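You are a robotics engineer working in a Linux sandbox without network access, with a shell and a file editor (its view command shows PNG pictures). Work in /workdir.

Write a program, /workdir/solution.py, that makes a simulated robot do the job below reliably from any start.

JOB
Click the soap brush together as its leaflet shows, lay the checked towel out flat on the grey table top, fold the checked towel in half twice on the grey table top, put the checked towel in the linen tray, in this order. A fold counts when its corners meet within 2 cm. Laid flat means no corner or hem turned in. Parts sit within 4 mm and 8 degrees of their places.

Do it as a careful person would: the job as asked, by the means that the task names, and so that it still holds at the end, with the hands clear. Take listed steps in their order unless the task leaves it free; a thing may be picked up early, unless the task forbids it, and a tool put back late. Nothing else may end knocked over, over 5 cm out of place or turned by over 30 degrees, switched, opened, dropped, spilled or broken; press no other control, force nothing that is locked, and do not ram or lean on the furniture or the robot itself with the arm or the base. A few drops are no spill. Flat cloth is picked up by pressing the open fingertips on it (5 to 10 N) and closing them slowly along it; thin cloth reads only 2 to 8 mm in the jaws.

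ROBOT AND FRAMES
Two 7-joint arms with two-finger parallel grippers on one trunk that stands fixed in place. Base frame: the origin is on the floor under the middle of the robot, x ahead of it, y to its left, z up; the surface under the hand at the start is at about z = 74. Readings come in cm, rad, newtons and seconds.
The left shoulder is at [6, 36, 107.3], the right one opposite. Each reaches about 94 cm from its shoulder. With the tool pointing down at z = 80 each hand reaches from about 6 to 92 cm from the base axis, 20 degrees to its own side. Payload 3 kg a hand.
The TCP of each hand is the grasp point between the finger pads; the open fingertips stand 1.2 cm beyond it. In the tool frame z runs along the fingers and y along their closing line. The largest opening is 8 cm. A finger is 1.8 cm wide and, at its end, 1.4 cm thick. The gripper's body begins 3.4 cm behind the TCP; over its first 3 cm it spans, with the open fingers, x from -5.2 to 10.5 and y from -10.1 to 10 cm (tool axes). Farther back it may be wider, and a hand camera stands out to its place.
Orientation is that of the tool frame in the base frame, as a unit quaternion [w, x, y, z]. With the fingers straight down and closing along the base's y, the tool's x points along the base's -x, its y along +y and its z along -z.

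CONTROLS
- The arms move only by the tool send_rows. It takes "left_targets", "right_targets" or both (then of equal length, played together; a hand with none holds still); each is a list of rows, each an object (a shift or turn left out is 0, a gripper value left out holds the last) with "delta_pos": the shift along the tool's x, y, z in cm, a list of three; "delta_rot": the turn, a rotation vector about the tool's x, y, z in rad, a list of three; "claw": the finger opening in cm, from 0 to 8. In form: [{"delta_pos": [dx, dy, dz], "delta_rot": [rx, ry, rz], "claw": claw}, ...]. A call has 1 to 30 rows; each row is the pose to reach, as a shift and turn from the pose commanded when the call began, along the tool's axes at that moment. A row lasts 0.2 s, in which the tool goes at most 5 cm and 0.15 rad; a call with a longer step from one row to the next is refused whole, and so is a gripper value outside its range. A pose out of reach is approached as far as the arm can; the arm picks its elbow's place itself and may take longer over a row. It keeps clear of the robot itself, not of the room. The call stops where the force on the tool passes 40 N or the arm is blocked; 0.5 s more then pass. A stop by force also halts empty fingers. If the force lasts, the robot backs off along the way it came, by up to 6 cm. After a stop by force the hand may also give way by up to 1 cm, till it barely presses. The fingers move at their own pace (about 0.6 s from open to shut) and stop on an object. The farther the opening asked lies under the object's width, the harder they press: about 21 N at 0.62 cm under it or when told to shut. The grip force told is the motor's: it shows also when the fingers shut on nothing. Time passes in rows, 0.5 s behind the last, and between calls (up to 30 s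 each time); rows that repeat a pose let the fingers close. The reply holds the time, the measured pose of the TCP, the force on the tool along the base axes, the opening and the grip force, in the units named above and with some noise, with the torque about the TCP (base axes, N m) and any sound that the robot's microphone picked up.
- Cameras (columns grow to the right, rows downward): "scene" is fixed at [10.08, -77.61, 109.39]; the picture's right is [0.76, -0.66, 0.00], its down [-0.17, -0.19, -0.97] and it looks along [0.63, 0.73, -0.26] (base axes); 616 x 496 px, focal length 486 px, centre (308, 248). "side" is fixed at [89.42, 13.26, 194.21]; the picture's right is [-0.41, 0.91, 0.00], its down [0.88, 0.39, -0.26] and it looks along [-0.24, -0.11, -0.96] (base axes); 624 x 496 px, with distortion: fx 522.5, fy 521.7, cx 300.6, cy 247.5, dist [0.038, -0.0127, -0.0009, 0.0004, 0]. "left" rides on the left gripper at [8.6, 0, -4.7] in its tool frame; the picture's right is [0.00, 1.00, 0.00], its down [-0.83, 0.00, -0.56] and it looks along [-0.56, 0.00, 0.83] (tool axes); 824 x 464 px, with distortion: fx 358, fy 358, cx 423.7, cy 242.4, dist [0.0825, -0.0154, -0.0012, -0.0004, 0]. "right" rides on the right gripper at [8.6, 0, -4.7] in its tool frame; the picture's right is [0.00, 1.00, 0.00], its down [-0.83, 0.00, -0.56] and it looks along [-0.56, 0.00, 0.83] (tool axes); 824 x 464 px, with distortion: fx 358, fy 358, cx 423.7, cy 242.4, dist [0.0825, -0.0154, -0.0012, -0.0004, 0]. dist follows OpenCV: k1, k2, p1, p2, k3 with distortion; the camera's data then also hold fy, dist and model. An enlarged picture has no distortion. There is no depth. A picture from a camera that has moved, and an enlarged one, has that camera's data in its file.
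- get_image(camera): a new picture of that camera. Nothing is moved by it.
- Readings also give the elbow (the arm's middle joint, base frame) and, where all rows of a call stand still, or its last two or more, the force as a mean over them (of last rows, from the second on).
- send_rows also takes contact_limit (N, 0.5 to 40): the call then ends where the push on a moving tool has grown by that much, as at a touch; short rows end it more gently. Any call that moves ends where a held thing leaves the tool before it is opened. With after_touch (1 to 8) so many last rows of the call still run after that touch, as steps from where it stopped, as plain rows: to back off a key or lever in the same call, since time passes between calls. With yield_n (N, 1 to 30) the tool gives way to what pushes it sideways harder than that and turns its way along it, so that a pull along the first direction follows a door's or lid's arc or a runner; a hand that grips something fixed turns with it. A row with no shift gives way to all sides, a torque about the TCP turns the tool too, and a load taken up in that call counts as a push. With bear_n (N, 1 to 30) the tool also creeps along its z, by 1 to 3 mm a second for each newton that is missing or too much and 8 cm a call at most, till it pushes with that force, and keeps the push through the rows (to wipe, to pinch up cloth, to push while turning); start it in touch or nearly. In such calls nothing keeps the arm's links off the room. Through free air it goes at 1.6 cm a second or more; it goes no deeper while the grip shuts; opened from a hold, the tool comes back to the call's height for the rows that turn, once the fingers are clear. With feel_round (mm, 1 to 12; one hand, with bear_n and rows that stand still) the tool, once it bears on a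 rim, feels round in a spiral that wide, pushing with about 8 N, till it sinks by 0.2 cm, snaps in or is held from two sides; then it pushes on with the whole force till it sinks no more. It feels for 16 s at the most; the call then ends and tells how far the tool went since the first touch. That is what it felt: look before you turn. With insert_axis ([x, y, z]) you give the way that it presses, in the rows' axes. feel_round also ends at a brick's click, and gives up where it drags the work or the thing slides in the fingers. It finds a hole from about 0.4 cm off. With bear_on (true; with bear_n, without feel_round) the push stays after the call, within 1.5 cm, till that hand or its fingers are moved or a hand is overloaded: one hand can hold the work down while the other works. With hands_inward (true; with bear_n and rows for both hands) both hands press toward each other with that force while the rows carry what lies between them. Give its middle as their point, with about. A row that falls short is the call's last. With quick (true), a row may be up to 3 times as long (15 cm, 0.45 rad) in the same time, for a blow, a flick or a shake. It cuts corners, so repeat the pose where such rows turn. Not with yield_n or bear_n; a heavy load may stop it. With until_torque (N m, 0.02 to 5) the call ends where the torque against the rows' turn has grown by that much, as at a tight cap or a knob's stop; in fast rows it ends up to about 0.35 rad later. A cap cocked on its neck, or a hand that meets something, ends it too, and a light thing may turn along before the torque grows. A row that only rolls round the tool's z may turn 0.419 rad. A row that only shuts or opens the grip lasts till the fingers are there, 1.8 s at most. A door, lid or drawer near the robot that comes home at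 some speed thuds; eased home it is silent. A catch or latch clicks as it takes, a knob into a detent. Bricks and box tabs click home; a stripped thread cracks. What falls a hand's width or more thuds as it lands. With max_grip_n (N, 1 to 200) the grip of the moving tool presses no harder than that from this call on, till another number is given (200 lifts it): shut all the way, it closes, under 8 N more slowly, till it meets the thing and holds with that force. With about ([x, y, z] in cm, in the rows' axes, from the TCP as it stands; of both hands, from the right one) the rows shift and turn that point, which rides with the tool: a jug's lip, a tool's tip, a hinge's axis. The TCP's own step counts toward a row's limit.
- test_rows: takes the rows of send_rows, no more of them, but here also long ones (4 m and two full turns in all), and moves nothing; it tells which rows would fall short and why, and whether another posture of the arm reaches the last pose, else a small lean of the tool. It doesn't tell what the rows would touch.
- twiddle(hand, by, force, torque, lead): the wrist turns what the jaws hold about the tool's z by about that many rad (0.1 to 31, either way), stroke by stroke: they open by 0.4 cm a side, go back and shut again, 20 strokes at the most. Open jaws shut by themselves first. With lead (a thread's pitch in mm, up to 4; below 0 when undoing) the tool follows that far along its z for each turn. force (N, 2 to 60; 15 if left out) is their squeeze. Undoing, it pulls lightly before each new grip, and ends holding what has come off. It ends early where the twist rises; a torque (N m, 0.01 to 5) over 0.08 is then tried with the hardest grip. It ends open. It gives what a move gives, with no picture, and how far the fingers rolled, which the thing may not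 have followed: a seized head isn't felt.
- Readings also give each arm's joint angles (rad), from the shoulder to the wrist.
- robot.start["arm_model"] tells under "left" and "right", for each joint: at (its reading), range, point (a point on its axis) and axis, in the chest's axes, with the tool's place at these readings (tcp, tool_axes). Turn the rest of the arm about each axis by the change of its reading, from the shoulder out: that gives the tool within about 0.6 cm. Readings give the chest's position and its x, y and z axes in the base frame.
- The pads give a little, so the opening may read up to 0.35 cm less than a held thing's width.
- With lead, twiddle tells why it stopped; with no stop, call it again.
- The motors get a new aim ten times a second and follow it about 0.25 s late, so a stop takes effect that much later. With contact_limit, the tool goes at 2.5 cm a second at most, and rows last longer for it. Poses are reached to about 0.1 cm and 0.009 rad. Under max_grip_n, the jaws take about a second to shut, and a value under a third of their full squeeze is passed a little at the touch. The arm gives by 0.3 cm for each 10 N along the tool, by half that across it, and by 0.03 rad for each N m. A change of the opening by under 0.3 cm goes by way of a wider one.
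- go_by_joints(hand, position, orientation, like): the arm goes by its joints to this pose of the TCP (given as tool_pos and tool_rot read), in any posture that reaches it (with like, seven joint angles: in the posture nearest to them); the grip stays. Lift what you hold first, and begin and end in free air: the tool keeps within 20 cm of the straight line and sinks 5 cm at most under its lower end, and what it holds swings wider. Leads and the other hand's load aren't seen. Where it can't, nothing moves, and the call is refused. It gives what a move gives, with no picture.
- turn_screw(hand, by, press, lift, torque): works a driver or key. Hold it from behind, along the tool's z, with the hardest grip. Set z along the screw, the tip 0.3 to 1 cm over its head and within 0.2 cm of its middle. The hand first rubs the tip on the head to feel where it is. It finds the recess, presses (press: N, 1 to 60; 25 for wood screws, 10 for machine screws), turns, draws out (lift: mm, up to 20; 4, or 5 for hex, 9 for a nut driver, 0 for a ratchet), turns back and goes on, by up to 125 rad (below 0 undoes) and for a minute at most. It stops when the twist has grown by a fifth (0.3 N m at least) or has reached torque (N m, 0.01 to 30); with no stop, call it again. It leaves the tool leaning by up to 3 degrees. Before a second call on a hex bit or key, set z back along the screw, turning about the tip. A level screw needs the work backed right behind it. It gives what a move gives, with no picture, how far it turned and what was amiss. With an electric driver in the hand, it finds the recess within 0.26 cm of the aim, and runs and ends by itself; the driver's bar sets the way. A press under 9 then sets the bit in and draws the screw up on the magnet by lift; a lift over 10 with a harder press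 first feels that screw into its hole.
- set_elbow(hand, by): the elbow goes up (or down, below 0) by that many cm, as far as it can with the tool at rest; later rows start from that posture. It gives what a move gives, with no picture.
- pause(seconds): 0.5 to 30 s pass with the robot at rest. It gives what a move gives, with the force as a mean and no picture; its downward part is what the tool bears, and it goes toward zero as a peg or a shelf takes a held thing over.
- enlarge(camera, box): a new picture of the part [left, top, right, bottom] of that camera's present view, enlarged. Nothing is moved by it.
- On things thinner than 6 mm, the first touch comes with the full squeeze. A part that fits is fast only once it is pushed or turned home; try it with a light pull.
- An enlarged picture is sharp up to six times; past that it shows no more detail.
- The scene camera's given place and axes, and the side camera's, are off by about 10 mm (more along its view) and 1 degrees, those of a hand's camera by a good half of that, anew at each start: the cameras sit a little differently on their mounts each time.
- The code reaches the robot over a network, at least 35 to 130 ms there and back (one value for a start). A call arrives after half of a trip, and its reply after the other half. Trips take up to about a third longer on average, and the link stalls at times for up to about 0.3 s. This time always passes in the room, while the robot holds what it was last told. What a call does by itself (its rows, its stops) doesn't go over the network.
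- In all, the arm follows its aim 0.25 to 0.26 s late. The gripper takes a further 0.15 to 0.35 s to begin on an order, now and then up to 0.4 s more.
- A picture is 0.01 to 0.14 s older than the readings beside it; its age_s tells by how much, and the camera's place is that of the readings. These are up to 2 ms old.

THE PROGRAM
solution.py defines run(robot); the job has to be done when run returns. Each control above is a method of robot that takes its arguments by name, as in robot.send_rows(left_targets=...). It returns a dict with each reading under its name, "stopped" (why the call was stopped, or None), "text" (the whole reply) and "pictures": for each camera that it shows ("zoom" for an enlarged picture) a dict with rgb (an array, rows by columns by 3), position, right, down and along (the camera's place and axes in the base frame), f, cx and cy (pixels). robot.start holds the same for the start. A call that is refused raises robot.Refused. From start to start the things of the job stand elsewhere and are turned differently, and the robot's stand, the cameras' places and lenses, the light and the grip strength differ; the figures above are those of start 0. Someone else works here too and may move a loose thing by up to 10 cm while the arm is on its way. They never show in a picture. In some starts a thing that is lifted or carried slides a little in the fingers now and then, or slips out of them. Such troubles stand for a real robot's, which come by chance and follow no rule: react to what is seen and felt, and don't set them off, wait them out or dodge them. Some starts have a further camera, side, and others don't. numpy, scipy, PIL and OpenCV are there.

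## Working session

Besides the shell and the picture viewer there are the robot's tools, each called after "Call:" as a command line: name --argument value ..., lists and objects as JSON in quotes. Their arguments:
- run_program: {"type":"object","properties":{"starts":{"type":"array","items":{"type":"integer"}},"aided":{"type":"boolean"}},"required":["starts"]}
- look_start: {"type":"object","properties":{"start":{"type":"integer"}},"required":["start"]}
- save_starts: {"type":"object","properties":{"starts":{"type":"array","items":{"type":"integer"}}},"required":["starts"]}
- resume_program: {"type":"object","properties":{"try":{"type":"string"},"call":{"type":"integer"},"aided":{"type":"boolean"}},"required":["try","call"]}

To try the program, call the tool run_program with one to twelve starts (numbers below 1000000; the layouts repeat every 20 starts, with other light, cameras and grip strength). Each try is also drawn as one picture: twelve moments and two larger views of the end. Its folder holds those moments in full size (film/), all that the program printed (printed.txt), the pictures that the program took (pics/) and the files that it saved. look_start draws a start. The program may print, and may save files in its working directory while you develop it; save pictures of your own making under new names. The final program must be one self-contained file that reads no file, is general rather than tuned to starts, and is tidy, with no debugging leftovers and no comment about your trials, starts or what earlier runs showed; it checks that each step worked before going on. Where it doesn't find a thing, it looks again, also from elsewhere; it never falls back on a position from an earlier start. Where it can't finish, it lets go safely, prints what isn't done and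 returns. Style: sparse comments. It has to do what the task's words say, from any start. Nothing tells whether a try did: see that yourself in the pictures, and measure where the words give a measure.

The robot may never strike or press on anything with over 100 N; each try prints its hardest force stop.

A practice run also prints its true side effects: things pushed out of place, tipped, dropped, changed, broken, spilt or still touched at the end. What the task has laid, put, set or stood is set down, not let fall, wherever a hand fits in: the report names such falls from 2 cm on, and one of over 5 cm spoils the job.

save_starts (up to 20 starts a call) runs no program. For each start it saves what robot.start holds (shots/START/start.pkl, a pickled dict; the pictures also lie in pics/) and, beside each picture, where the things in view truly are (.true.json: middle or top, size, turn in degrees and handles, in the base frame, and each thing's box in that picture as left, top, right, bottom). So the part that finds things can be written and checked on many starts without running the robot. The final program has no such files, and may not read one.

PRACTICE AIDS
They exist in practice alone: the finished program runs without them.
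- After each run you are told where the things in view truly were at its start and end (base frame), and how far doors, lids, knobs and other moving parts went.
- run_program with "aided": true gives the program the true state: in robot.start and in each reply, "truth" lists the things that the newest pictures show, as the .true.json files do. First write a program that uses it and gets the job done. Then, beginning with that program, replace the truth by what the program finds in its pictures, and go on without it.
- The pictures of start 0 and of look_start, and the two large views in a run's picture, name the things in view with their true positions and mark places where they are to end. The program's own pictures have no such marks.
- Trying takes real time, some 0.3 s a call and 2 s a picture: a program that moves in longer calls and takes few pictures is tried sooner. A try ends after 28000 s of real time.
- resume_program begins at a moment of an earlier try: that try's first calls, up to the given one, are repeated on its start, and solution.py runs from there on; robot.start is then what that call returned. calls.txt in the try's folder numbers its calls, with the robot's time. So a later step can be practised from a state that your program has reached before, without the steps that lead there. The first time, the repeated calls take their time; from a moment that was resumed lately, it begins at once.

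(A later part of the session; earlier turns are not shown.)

```bash
cd /workdir && wc -l src/*.py && cat src/g_towel.py
```

```text
  219 src/a_base.py
  228 src/b_cam.py
   57 src/c_site.py
  164 src/d_find.py
  132 src/e_cloth.py
  308 src/f_brush.py
  497 src/g_towel.py
 1605 total


class Towel:
    """Lays the towel out, folds it and puts it in the tray."""

    def __init__(self, arms, eyes, site):
        self.arms, self.eyes, self.site = arms, eyes, site
        self.twist = {}
        self.relays = self.strokes = self.skims = self.misses = 0
        self.choose_room()

    def choose_room(self):
        """Finds where the flat towel has most room, not far from the tray and the table's front edge."""
        site = self.site
        share = np.linspace(-0.5, 0.5, 13)
        rim = np.vstack([lattice((-0.5, 0.5), share, (0,)), lattice(share, (-0.5, 0.5), (0,))]) * [SHORT, LONG, 0]
        places = lattice(site.front + SHORT / 2 + np.arange(1, 2.6, 0.5),
                         site.tray[0][1] + TRAY_HALF[1] + LONG / 2 + np.arange(0, 8, 0.5), (TABLE,))
        best = -math.inf
        for angle in np.linspace(-0.08, 0.08, 9):
            points = places[:, None] + rim @ turn([0, 0, angle]).T
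            margins = np.minimum(site.gaps(points), points[..., 0] - site.front)
            elbow_room = site.gaps(points + 6 * UP, but=("tray",))
            score = -(np.exp(-margins) + np.exp(-elbow_room / 3)).sum(1) - 0.2 * places[:, :2].sum(1) - 100 * angle ** 2
            if score.max() > best:
                best, self.room, self.angle = score.max(), places[score.argmax(), :2], angle

    def spot(self, ahead, left):
        """A place given from the middle of the room chosen for the towel."""
        return self.room + frame(self.angle) @ [ahead, left]

    def see(self, hand, middle, half, z=0.15):
        z += TABLE
        view = self.eyes.look(hand, at(middle, z) + lattice((-half[0], half[0]), (-half[1], half[1]), (0,)))
        plan = Plan(self.site.screen(view), middle, half, z)
        plan.seen &= self.site.on_table(plan.xy)
        return Cloth(plan)

    def lookout(self, hand, middle, distance=46):
        return self.eyes.pose_for(hand, at(middle, TABLE), distance)

    def aside(self, hand, far=True):
        """A pose out of the other hand's way; the nearer one is over the table, in case the cloth clings to a finger."""
        place = (52, SIDE[hand] * max(46, SIDE[hand] * self.room[1] + 56)) if far else self.spot(-3, 31 * SIDE[hand])
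        return self.arms.leaned(hand, at(place, TABLE + 38), down())

    def stand_over(self, middle):
        """Brings the empty right hand to look down on a place, and the left one out of its way."""
        arms, poses = self.arms, {"left": self.aside("left", middle[1] > self.room[1] + 4), "right": self.lookout("right", middle, 48)}
        arms.move(self.rise([h for h in HANDS if arms.pos(h)[2] < TABLE + 14], 12), poses)
        for hand in HANDS:
            arms.unwind(hand, *poses[hand])
        arms.grip(["right"], 8)

    def find(self, expected):
        """Looks down on the towel with empty hands, first where it is expected."""
        for middle in (expected, self.room, self.site.tray[0], self.spot(0, 22), self.spot(-8, -15)):
            for _ in range(2):
                self.stand_over(middle)
                cloth = self.see("right", middle, (23, 32), self.floor(middle) + 0.2)
                if cloth.area < 60 or dist(cloth.middle, middle) < (5 if cloth.area > 600 else 12):
                    break
                middle = cloth.middle
            if cloth.area > 60:
                return cloth
        raise Failed("the towel shows nowhere on the table")

    def floor(self, place, margin=5.0):
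        """The height of the tray's floor where a place lies well inside the tray, else zero."""
        middle, angle = self.site.tray
        return TRAY_FLOOR * (np.abs((place - middle) @ frame(angle)) < TRAY_HALF - margin).all()

    def rise(self, hands, by):
        return {h: self.arms.leaned(h, self.arms.pos(h) + by * UP, self.arms.rot(h), 0.8) for h in hands}

    def holding(self, hand, place, height, inward, but=(), tilt=0.0):
        """The pose in which a hand holds its pinch so that the cloth leaves it at the given bearing."""
        for extra in np.arange(0, 20, 0.5):
            point = at(place, TABLE + height + extra)
            rotation = self.arms.leaned(hand, point + TIP * UP, turn([0, -tilt, 0]) @ down(inward + self.twist.get(hand, 0)), 1.2)[1]
            position = point - TIP * rotation[:, 2]
            if self.site.room_for(position, rotation, 4, but) > 0.5:
                break
        return position, rotation

    def carry(self, *legs, **options):
        stopped = self.arms.move(*legs, **options)
        if any(self.arms.width(h) < EMPTY for h in self.twist) or (stopped and "contact_limit" not in options):
            raise Lost(stopped or "the towel slipped out")
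        return stopped

    def stance(self, hand, place, inward, skew, opening, swing=0.0):
        """The best pose for a pinch that closes across the inward bearing, or askew, and its yaw from that bearing."""
        options, floor = [], self.floor(place)
        for twist in (skew, skew + math.pi):
            wrist = [abs(self.arms.wrist(hand, place, inward + twist + s)) for s in (0, swing)]
            for pitch in np.arange(-0.8, 0.81, 0.05) if wrist[0] < WRIST_PLAY else ():
                rotation = down(inward + twist, pitch)
                position = at(place, TABLE + floor + 0.9 * abs(math.sin(pitch))) - TIP * rotation[:, 2]
                if self.arms.slack(hand, position + 2 * UP, rotation) > 0.8:
                    room = self.site.room_for(position, rotation, opening, ("tray",) if floor else ())
                    if room > 0.3:
                        cost = 3 * abs(pitch) + 0.05 * sum(w ** 3 for w in wrist) + max(0, 1.2 - room)
                        options.append((cost, position, rotation, twist))
        return min(options, key=lambda o: o[0])[1:] + (opening,) if options else None

    def touch(self, stances, press, clear=1.6):
        """Sets the open fingertips on the cloth and presses."""
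        arms = self.arms
        if not all(stances.values()) or dist(*(stances[h][0] if h in stances else arms.pos(h) for h in HANDS)) < 11:
            raise Lost("no room for the hand")
        self.carry({h: arms.leaned(h, s[0] + 12 * UP, s[1], 0.8) for h, s in stances.items()},
                   {h: arms.leaned(h, s[0] + clear * UP, s[1], 0.3) for h, s in stances.items()},
                   claw={h: s[3] for h, s in stances.items()})
        arms.move({h: (s[0] + 0.5 * UP, s[1]) for h, s in stances.items()}, contact_limit=3.5)
        if any(dist(arms.pos(h), s[0]) > max(2.2, clear / 2) for h, s in stances.items()):
            raise Lost("the hand did not get down to the towel")
        arms.grip(stances, None, None, None, bear_n=press)

    def slide(self, steps, press):
        """Moves the pressing fingertips; each hand's steps are (shift from where it stands, opening)."""
        arms = self.arms
        if arms.send({h: [(arms.pos(h) + at(shift, 0), arms.rot(h), opening) for shift, opening in own]
                      for h, own in steps.items()}, bear_n=press, max_grip_n=SQUEEZE):
            arms.send({h: [(*arms.pose(h), own[-1][1])] for h, own in steps.items()}, max_grip_n=SQUEEZE)

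    def drag(self, stances, shifts):
        """Slides the towel over the table under the open fingertips."""
        self.touch(stances, 4, 2.5)
        count = max(8, math.ceil(max(np.linalg.norm(s) for s in shifts.values())))
        self.slide({h: [(shifts[h] * (k + 1) / count, s[3]) for k in range(count)] for h, s in stances.items()}, 4)

    def take_hold(self, twists, thickness):
        arms = self.arms
        arms.move(self.rise(twists, 0.8), claw=dict.fromkeys(twists, 0), hold=2, max_grip_n=SQUEEZE)
        DEBUG_PRINT("pinched", *(f"{h[0]} {arms.width(h)}" for h in twists))
        if not all(thickness[0] < arms.width(h) < thickness[1] for h in twists):
            self.release(twists)
            raise Missed("the pinch did not take the cloth as it should")
        self.twist.update(twists)

    def pinch(self, stances, clear=1.6):
        """Presses the open fingertips on the cloth and shuts them along it."""
        self.touch(stances, 6, clear)
        self.slide({h: [((0, 0), opening) for opening in (s[3], 0, 0)] for h, s in stances.items()}, 6)
        self.take_hold({h: s[2] for h, s in stances.items()}, ANY_PLIES)

    def take_jutting(self, hand, left, thickness):
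        """Slips the lower finger under cloth that juts over the table's edge, raises it and shuts the other on it."""
        def pose(ahead, height, swerve, opening=8.0):
            rotation = turn(turn(side * swerve * UP) @ [0, -TILT, 0]) @ down(-side * math.pi / 2)
            return at((self.site.brink + ahead, left), TABLE + height) + rotation @ [0, side * opening / 2, -TIP], rotation

        side = SIDE[hand]
        self.carry(self.rise([hand], 5), *({hand: pose(*point)} for point in SCOOP[:2]), claw={hand: 8})
        self.carry(*({hand: pose(*point)} for point in SCOOP[2:]), speed=6)
        DEBUG["pic"](hand)
        self.arms.send({hand: [(*pose(*SCOOP[-1], w), w) for w in np.linspace(7.5, 0, 13)]}, max_grip_n=SQUEEZE)
        self.arms.grip([hand], 0)
        self.take_hold({hand: -1.2 * side}, thickness)

    def take_flat(self, corners):
        """Slides corners out over the table's edge and takes them between the pads; a pinch would knot their tips."""
        grips = {h: c.place + DEBUG["depth"] * c.inward for h, c in corners.items()}
        widest = np.interp(self.site.front, (32, 37, 42), (18, 25, 40))
        goals = {h: (self.site.brink - 0.2, SIDE[h] * min(SIDE[h] * grip[1], widest)) for h, grip in grips.items()}
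        self.drag({h: self.stance(h, grips[h] + c.inward + [1.3, 0], -0.3 * SIDE[h], 0, 0.6, -SIDE[h]) for h, c in corners.items()},
                  {h: goals[h] - grips[h] for h in corners})
        DEBUG["pic"](*corners)
        for hand, goal in goals.items():
            self.take_jutting(hand, goal[1], ANY_PLIES)

    def release(self, hands, opening=4.0):
        self.arms.grip(hands, opening)
        for hand in hands:
            self.twist.pop(hand, None)

    def let_go(self):
        """Sets down whatever is still held, within the towel's room."""
        arms = self.arms
        held = [h for h in self.twist if arms.width(h) > EMPTY and arms.pos(h)[2] > TABLE + 5]
        if held:
            high = max(arms.pos(h)[2] for h in held) - TABLE
            free = [h for h in HANDS if h not in held]
            over, low = ({h: self.holding(h, self.spot(-2, SIDE[h] * (13 if len(held) == 2 else 6)), z,
                                          -SIDE[h] * math.pi / 2) for h in held} for z in (max(high, 20), 3))
            arms.move(self.rise(free, 10), {h: self.aside(h) for h in free}, over, low)
        self.release(HANDS, 5.0)

    def hang_length(self, hand):
        """How far the towel hangs below a hand, seen from the side by the other."""
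        view = self.site.screen(self.eyes.look(OTHER[hand]))
        top = self.arms.pos(hand) + TIP * self.arms.rot(hand)[:, 2]
        across = unit(np.cross(top - view.eye, UP))
        drop, aside = np.mgrid[15:54.5:0.15, -15:15:0.15]
        uv = view.pixels(top - drop[..., None] * UP + aside[..., None] * across).astype(np.float32)
        seen = cv2.remap(view.clear, uv, None, cv2.INTER_NEAREST) > 0
        _, green, warm = tones(cv2.remap(view.rgb, uv, None, cv2.INTER_LINEAR))
        stripes = opened(seen & (green - np.percentile(green[seen], 25) > 0.05)
                         & (warm - np.median(warm[seen]) < 0.2), 1)
        pieces = blobs(closed(stripes, 12), 800)
        return drop[pieces[0]].max() + 1.0 if pieces else 25.0

    def peek(self, hand, middle, half):
        """Looks down on a place with one hand while the other holds on."""
        pose = self.lookout(hand, middle + [0, 6 * SIDE[hand]], 41)
        self.arms.move(self.rise([hand], 10 * (self.arms.pos(hand)[2] < TABLE + 14)), {hand: pose}, claw={hand: 8})
        self.arms.unwind(hand, *pose)
        return self.see(hand, middle, half)

    def take_corner(self, hand, place, cost):
        """Takes the corner of least cost about a place, while the other hand holds on."""
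        for _ in range(3):
            corner = min(self.peek(hand, place + [6, 0], (18, 26)).corners(), key=cost, default=None)
            DEBUG_PRINT("corner", corner and (corner.place - place).round(), corner and round(bearing(corner.inward), 1), corner and corner.flaw)
            if corner is None or corner.inward[0] < 0.2:
                break
            with contextlib.suppress(Missed):
                self.take_flat({hand: corner})
                return corner
        raise Lost("no corner could be taken")

    def trail(self, hand, enough):
        """Lets the towel hang, draws its lowest corner out near the table's edge and takes that with the other hand.

        The first hand holds on only if the towel hung long enough.
        """
        side, other = SIDE[hand], OTHER[hand]
        start, inward = np.array([self.site.brink + 1, side * max(side * self.room[1] - 10, -12)]), -side * math.pi / 2
        post, way = np.array([54, start[1] - 36 * side]), heading(0.45 * side)
        watch = self.arms.leaned(other, at(post, TABLE + 30), down(bearing(start + [8, 0] - post), 0.75))
        poses = {hand: self.holding(hand, start + [8, 0], 59, inward), other: watch}
        self.arms.move(self.rise(HANDS, 15), poses, claw={other: 8}, hold=2)
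        for h, pose in poses.items():
            self.arms.unwind(h, *pose)
        length = self.hang_length(hand)
        DEBUG_PRINT("hang", hand[0], length)
        path = [(-2, length + 4), (-2, length - 1), (9, length - 4), (24, length - 16), (37, length - 26), (32, 4)][:5 + (length < enough)]
        self.carry(*({hand: self.holding(hand, start + run * way, max(height, 4), inward)}
                     for run, height in path), speed=18)
        if length < enough:
            self.release([hand])
            self.carry(self.rise([hand], 12), {hand: self.aside(hand, False)})
        else:
            self.carry({hand: self.holding(hand, start + 33 * way, max(length - 33, 4), inward)})
        return self.take_corner(other, start + [5, 0], lambda c: c.place @ way + 4 * c.flaw)

    def span(self):
        return dist(*(self.arms.pos(h) + TIP * self.arms.rot(h)[:, 2] for h in HANDS))

    def stretch(self, most):
        """Draws the hands apart until the cloth between them is taut; returns their distance."""
        arms = self.arms
        step = unit(arms.pos("left") - arms.pos("right")) * (most - self.span()) / 2
        self.carry({h: arms.leaned(h, arms.pos(h) + SIDE[h] * step, arms.rot(h), 0.5) for h in HANDS}, contact_limit=2.0)
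        DEBUG_PRINT("span", self.span())
        return self.span()

    def both(self, ahead, span, height, veer=0.0, tilt=0.0):
        """Poses for both hands abreast."""
        return {h: self.holding(h, self.spot(*(frame(veer) @ [0, SIDE[h] * span / 2] + [ahead, 0])), height,
                                self.angle + veer - SIDE[h] * math.pi / 2, tilt=tilt) for h in HANDS}

    def lift_apart(self, span, most):
        """Lifts the towel between both hands and draws it taut."""
        self.carry(self.rise([h for h in HANDS if self.arms.pos(h)[2] < TABLE + 14], 8), self.both(-8, span, 30), self.both(-13, span, 38))
        return self.stretch(most) - 0.8

    def open_diagonal(self, span):
        """With opposite corners in hand, draws the other two out on the table and takes the upper flap's long hem."""
        brink = self.site.brink - self.room[0]
        self.carry(*(self.both(brink + run, span, height) for run, height in ((-4, 31), (-2, 26), (6, 22), (26, 8))), speed=13)
        beside = {h: self.arms.pos(h) + 5 * unit(self.arms.pos(OTHER[h]) - self.arms.pos(h)) + [0.6, 0, -1.4] for h in HANDS}
        turns = [weave(Plan(self.eyes.look(h), place, (1.6, 3), place[2], 0.04)) for h, place in beside.items()]
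        DEBUG_PRINT("weave", *np.degrees(turns).round())
        hand = "left" if sum(turns) > 0 else "right"
        self.carry(self.both(brink + 27, span - 4, 3))
        self.release([hand])
        self.carry({**self.both(brink + 23, span - 8, 6), **self.rise([hand], 12)})
        place = self.spot(brink + 5, 10 * SIDE[hand])
        self.take_corner(hand, place, lambda c: dist(c.place, place) + 6 * c.flaw)

    def lay(self):
        """Lifts the towel by a long hem, lets it hang before the table and draws it on over the edge."""
        self.twist = dict.fromkeys(HANDS, 0.0)
        span, brink = self.lift_apart(np.clip(self.span() - 2, 26, 39), LONG + 1), self.site.front - self.room[0]
        if span > LONG - 0.5:
            raise Lost("these are not neighbouring corners")
        DEBUG["pic"](*HANDS)
        path = (brink - 6, 38, 0), (brink - 6, 22, 0), (-10, 12, 0), (4, 5, 0.3), (10, 3.5, 0.55), (12.4, 1.2, 0.55)
        self.carry(*(self.both(ahead, span, height, tilt=tilt) for ahead, height, tilt in path), speed=16)
        self.release(HANDS, 1.0)
        self.arms.move({h: self.onward(h, 3.6 * heading(self.angle + 0.35 * SIDE[h])) for h in HANDS}, speed=5)

    def onward(self, hand, shift):
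        """The farthest place along a shift at which the hand still has room."""
        position, rotation = self.arms.pose(hand)
        places = (position + k * at(shift, 0.2) for k in np.linspace(1, 0, 11))
        return next((p for p in places if self.site.room_for(p, rotation, 1) > 0.3), position)

    def skim(self, sheet):
        """Sweeps the shut fingertips out over the blunt corners, just above the cloth, to open what is turned up."""
        arms = self.arms
        self.skims += 1
        for k in np.flatnonzero(sheet.blunt > 0.9 * SHARP):
            hand = HANDS[k // 2]
            inward = unit(-SIDE[hand] * sheet.left + sheet.ahead * (1 if k in (0, 3) else -1))
            ends = ((depth, self.stance(hand, sheet.corners[k] + depth * inward, bearing(inward), 0, 0.5))
                    for depth in np.arange(-2, 3))
            depth, stance = next((end for end in ends if end[1]), (0, None))
            DEBUG_PRINT("skim", k, sheet.blunt[k], depth if stance else None)
            if stance:
                end, rotation = stance[0] + 0.4 * UP, stance[1]
                start = end + (max(9, 2 * sheet.blunt[k] + 4) - depth) * at(inward, 0)
                self.carry({hand: arms.leaned(hand, start + 10 * UP, rotation, 0.8), OTHER[hand]: self.aside(OTHER[hand])},
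                           {hand: (start + 1.5 * UP, rotation)}, claw={hand: 0.5})
                self.carry({hand: start}, {hand: start}, {hand: end}, speed=8)
                self.carry(self.rise([hand], 12))

    def smooth(self, sheet):
        """Strokes the ends of the shorter long hem outward with the fingertips."""
        way = 1 if sheet.lengths[1] < sheet.lengths[0] else -1
        stances, strokes = {}, {}
        for hand, corner, width in zip(HANDS, sheet.corners[[1, 2] if way > 0 else [0, 3]], sheet.widths):
            axes = np.array([-SIDE[hand] * sheet.left, -way * sheet.ahead])
            inward = axes.sum(0)
            stances[hand] = next(filter(None, (self.stance(hand, corner + depth * inward, bearing(inward), 0, 3.5)
                                               for depth in (4.2, 5.5, 7))), None)
            strokes[hand] = -np.clip([(LONG - sheet.lengths.min()) / 2, 0.6 * (SHORT - width)], 0.3, [2.2, 1.4]) @ axes
        self.strokes += 1
        self.touch(stances, 4)
        self.slide({h: [(k * strokes[h], 5.0) for k in (0.2, 0.4, 0.6, 0.8, 1, 1)] for h in HANDS}, 4)

    def pick_up(self, cloth):
        """Takes an open corner near the table's edge, or else pinches the heap; returns the hand and any such corner."""
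        for corner in sorted(cloth.corners(), key=lambda c: c.flaw) if not self.misses else ():
            hand = "right" if corner.place[1] > 0 else "left"
            hand = OTHER[hand] if abs(corner.place[1]) > 16 else hand
            if corner.flaw < 0.4 and corner.inward[0] > 0.4 and corner.place[0] < self.site.brink + 9:
                self.arms.go(OTHER[hand], self.aside(OTHER[hand]))
                self.take_flat({hand: corner})
                return hand, corner
        corners = sorted(cloth.corners(), key=lambda c: c.flaw + 0.02 * c.place.sum())
        options = ((h, self.stance(h, c.place + 7 * c.inward, bearing(c.inward), skew, 4.5, -SIDE[h] * math.pi / 2 - bearing(c.inward)))
                   for c in corners[self.misses // 2:] for skew in (-math.pi / 4, math.pi / 4) for h in HANDS)
        hand, stance = next((o for o in options if o[1]), ("right", self.stance("right", cloth.middle, 0, 0, 6.0)))
        self.arms.go(OTHER[hand], self.aside(OTHER[hand]))
        self.pinch({hand: stance}, clear=5)
        return hand, None

    def unravel(self, cloth):
        """From any heap, works its way to two neighbouring corners and lays the towel out."""
        hand, corner = self.pick_up(cloth)
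        for count, enough in enumerate((52, 52, 52, 51, 50, 0)):
            clean = corner and corner.flaw < 0.6 and self.arms.width(hand) < ONE_PLY
            corner = self.trail(hand, enough if count > 3 or clean else math.inf)
            hand = OTHER[hand]
            if len(self.twist) == 2:
                break
        span = self.lift_apart(44, 57)
        DEBUG["pic"](*HANDS)
        if span > LONG - 2:
            self.open_diagonal(span)
        self.lay()

    def open_hem(self, cloth):
        """The left and right corner of the near hem, if that lies open."""
        for pair in itertools.permutations((c for c in cloth.corners() if c.flaw < 0.7), 2):
            hem = pair[0].place - pair[1].place
            beyond = (cloth.outline - pair[0].place) @ left_of(unit(hem))
            if abs(np.linalg.norm(hem) - LONG) < 1.8 and hem[1] > 3 * abs(hem[0]) and beyond.max() < 2.5:
                return pair
        return None

    def spread(self, cloth, sheet):
        """Takes one step toward a flat towel: the smallest that its shape allows."""
        nearly = sheet.area > 0.89 * LONG * SHORT and sheet.lengths.max() > LONG - 1.8 and sheet.widths.max() > SHORT - 1.8
        if nearly and not self.skims and sheet.ragged < 6 and sheet.blunt.max() > (SHARP if self.strokes else 1.2):
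            return self.skim(sheet)
        if nearly and self.strokes < 2 and sheet.ragged < 2.6 and sheet.blunt.max() < (SHARP if self.strokes else 1.2):
            DEBUG_PRINT("smooth")
            return self.smooth(sheet)
        self.relays, self.strokes, self.skims = self.relays + 1, 0, 0
        if self.relays < 3 and not self.misses and (corners := self.open_hem(cloth)):
            DEBUG_PRINT("turn", *(c.flaw for c in corners))
            self.take_flat(dict(zip(HANDS, corners)))
            return self.lay()
        self.relays = 0
        return self.unravel(cloth)

    def fold_lengthwise(self, sheet):
        """Lifts the towel by the middle of its short hems, so that it hangs double, and draws it on over the table's edge."""
        a, b, c, d = sheet.corners
        places = {"left": (a + b) / 2 - 2.2 * sheet.left, "right": (c + d) / 2 + 2.2 * sheet.left}
        self.pinch({h: self.stance(h, p, bearing(-SIDE[h] * sheet.left), 0, 5.0) for h, p in places.items()})
        span, brink = self.span(), self.site.front - self.room[0]
        self.carry(self.rise(HANDS, 12), self.both(-2, span, 18), self.both(brink - 7, span, 17), speed=15, hold=2)
        self.carry(*(self.both(brink + run, span, height, veer=-self.angle)
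                     for run, height in ((-7, 5), (6, 4), (16.5, 1.5))), speed=13)
        self.release(HANDS)

    def take_middle(self, strip):
        """Takes the doubled towel across its middle: both hems in the left hand, the crease in the right."""
        width, rotation = dist(strip.edge(1), strip.edge(-1)), turn([0, 0.3, 0]) @ down(math.pi)
        for _ in range(3):
            strip = self.jut(strip, width)
            crease, ahead = strip.edge(1), left_of(unit(strip.corners[2] - strip.corners[1]))
            brink = crease - ahead * (crease[0] - self.site.brink) / ahead[0]
            DEBUG_PRINT("jut", width - crease[0] + brink[0], math.degrees(bearing(ahead)))
            position = at(crease - 2.0 * ahead, TABLE + 0.3) - TIP * rotation[:, 2]
            self.arms.go("right", (position + [4, -18, 14], rotation))
            with contextlib.suppress(Missed):
                self.take_jutting("left", brink[1] + DEBUG["off"](), TWO_PLIES)
                self.pinch({"right": (position, rotation, 0, 4.5)}, clear=2.5)
                return (brink + crease) / 2
            self.release(HANDS)
        raise Lost("the doubled towel could not be taken")

    def fold_across(self, strip):
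        """Lifts the doubled towel so that it hangs fourfold, turns it and draws it on over the table's edge."""
        def pair(middle, height, share):
            poses, swing = {}, -share * math.pi / 2
            for hand, tilt, yaw in (("left", TILT - 0.3 * share, -math.pi / 2 - swing), ("right", 0.3, math.pi)):
                rotation = turn(swing * UP) @ turn([0, -SIDE[hand] * tilt, 0]) @ down(yaw)
                place = middle - SIDE[hand] * span / 2 * heading(swing)
                poses[hand] = at(place, TABLE + height) - TIP * rotation[:, 2], rotation
            return poses

        taken = self.take_middle(strip)
        span, brink = self.span() - 0.8, np.array([self.site.brink, max(taken[1], -3)])
        self.carry(pair(taken + [1, 0], 7, 0), pair(taken + [2, 0], 27, 0), speed=13)
        self.carry(*(pair(taken + k * (brink - [8, 0] - taken), 27, k) for k in (0.25, 0.5, 0.75, 1)), hold=3)
        self.carry(*(pair(brink + [run, 0], height, 1) for run, height in ((-8, 7), (7, 6), (19, 4), (25.5, 1.5))), speed=13)
        self.release(HANDS)
        self.arms.move(*({h: self.arms.pos(h) + [0, out * SIDE[h], up] for h in HANDS} for out, up in ((3, 0.5), (8, 12))), speed=12)

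    def jut(self, strip, width):
        """Presses both hands' fingertips on the crease and slides the doubled towel out over the table's edge."""
        hem, back = strip.edge(1) - width * strip.ahead, frame(-bearing(strip.ahead))
        goal = np.array([self.site.brink - DEBUG["jut"](), hem[1]])
        stances, shifts = {}, {}
        for hand in HANDS:
            left, right = (strip.edge(1, 13.5 * SIDE[hand] + finger) - 0.7 * strip.ahead for finger in (4.7, -4.7))
            place = (left + right) / 2
            stances[hand] = self.stance(hand, place, bearing(left_of(right - left)), 0, 8.0)
            shifts[hand] = goal + back @ (place - hem) - place
        self.drag(stances, shifts)
        return Sheet(self.find(goal + [12, 0]).outline)

    def put_in_tray(self, pack):
        """Tows the folded towel over the rim by its closed corner, on a curve that leaves it in line with the tray."""
        self.sight_tray()
        hand, (middle, angle) = "right", self.site.tray
        corner = max(pack.corners, key=lambda c: c @ heading(-DIAGONAL))
        first, last = unit(corner - pack.middle), heading(angle - DIAGONAL + 0.04)
        # The towel follows like a cart with its axle this far behind its middle.
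        start, end = pack.middle - 4.3 * first, middle + 12.4 * heading(angle - DIAGONAL) - 18 * last
        curve = interpolate.CubicHermiteSpline((0, 1), (start, end), dist(start, end) * np.array([0.3 * first, 1.7 * last]))
        self.pinch({hand: self.stance(hand, corner - 1.6 * first, bearing(-first), math.pi / 2, 4.5, -1.2)}, clear=3)
        legs = []
        for share in np.linspace(0, 1, 25) ** 1.3:
            ahead = unit(curve(share, 1))
            place = curve(share) + 17 * ahead
            height = np.interp((place - middle) @ left_of(heading(angle)), (15, 24), (6, 1.5))
            legs.append({hand: self.holding(hand, place, height, bearing(-ahead), ("tray",))})
        self.carry(*legs, {hand: self.holding(hand, place + last, 1.6, bearing(-last), ("tray",))}, speed=10)
        self.release([hand], 3.0)

    def sight_tray(self):
        middle = self.site.tray[0]
        self.stand_over(middle)
        self.site.tray = find_tray([self.site.screen(self.eyes.look("right"))], middle, (34, 34)) or self.site.tray

    def stow(self):
        """Looks at the towel after every step, and does next what its shape calls for."""
        stage, expected = -1, self.spot(0, -8)
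        for count in range(ROUNDS):
            cloth, before = self.find(expected), stage
            sheet, slack = Sheet(cloth.outline), np.interp(count, (ROUNDS / 4, ROUNDS / 2), (0, 0.7))
            slack = DEBUG["slack"](before)
            stage = next((k for k, shape in enumerate(SHAPES[:stage + 2]) if self.misses < 5 and sheet.fits(*shape, slack)), -1)
            stage = DEBUG_STAGE(stage, sheet, self)
            if stage == 2 and self.floor(sheet.middle):
                if all(self.floor(corner, -0.3) for corner in sheet.corners):
                    return
                stage = -1
            try:
                if stage >= 0:
                    (self.fold_lengthwise, self.fold_across, self.put_in_tray)[stage](sheet)
                else:
                    self.spread(cloth, sheet)
                self.misses, expected = 0, (self.spot(-6, 0), self.spot(-4, 0), self.site.tray[0], self.room)[stage]
            except Lost as e:
                DEBUG_PRINT("LOST", e)
                self.let_go()
                self.misses, expected = self.misses + 1, self.room
        raise Failed("the towel does not come to lie as it should")
```

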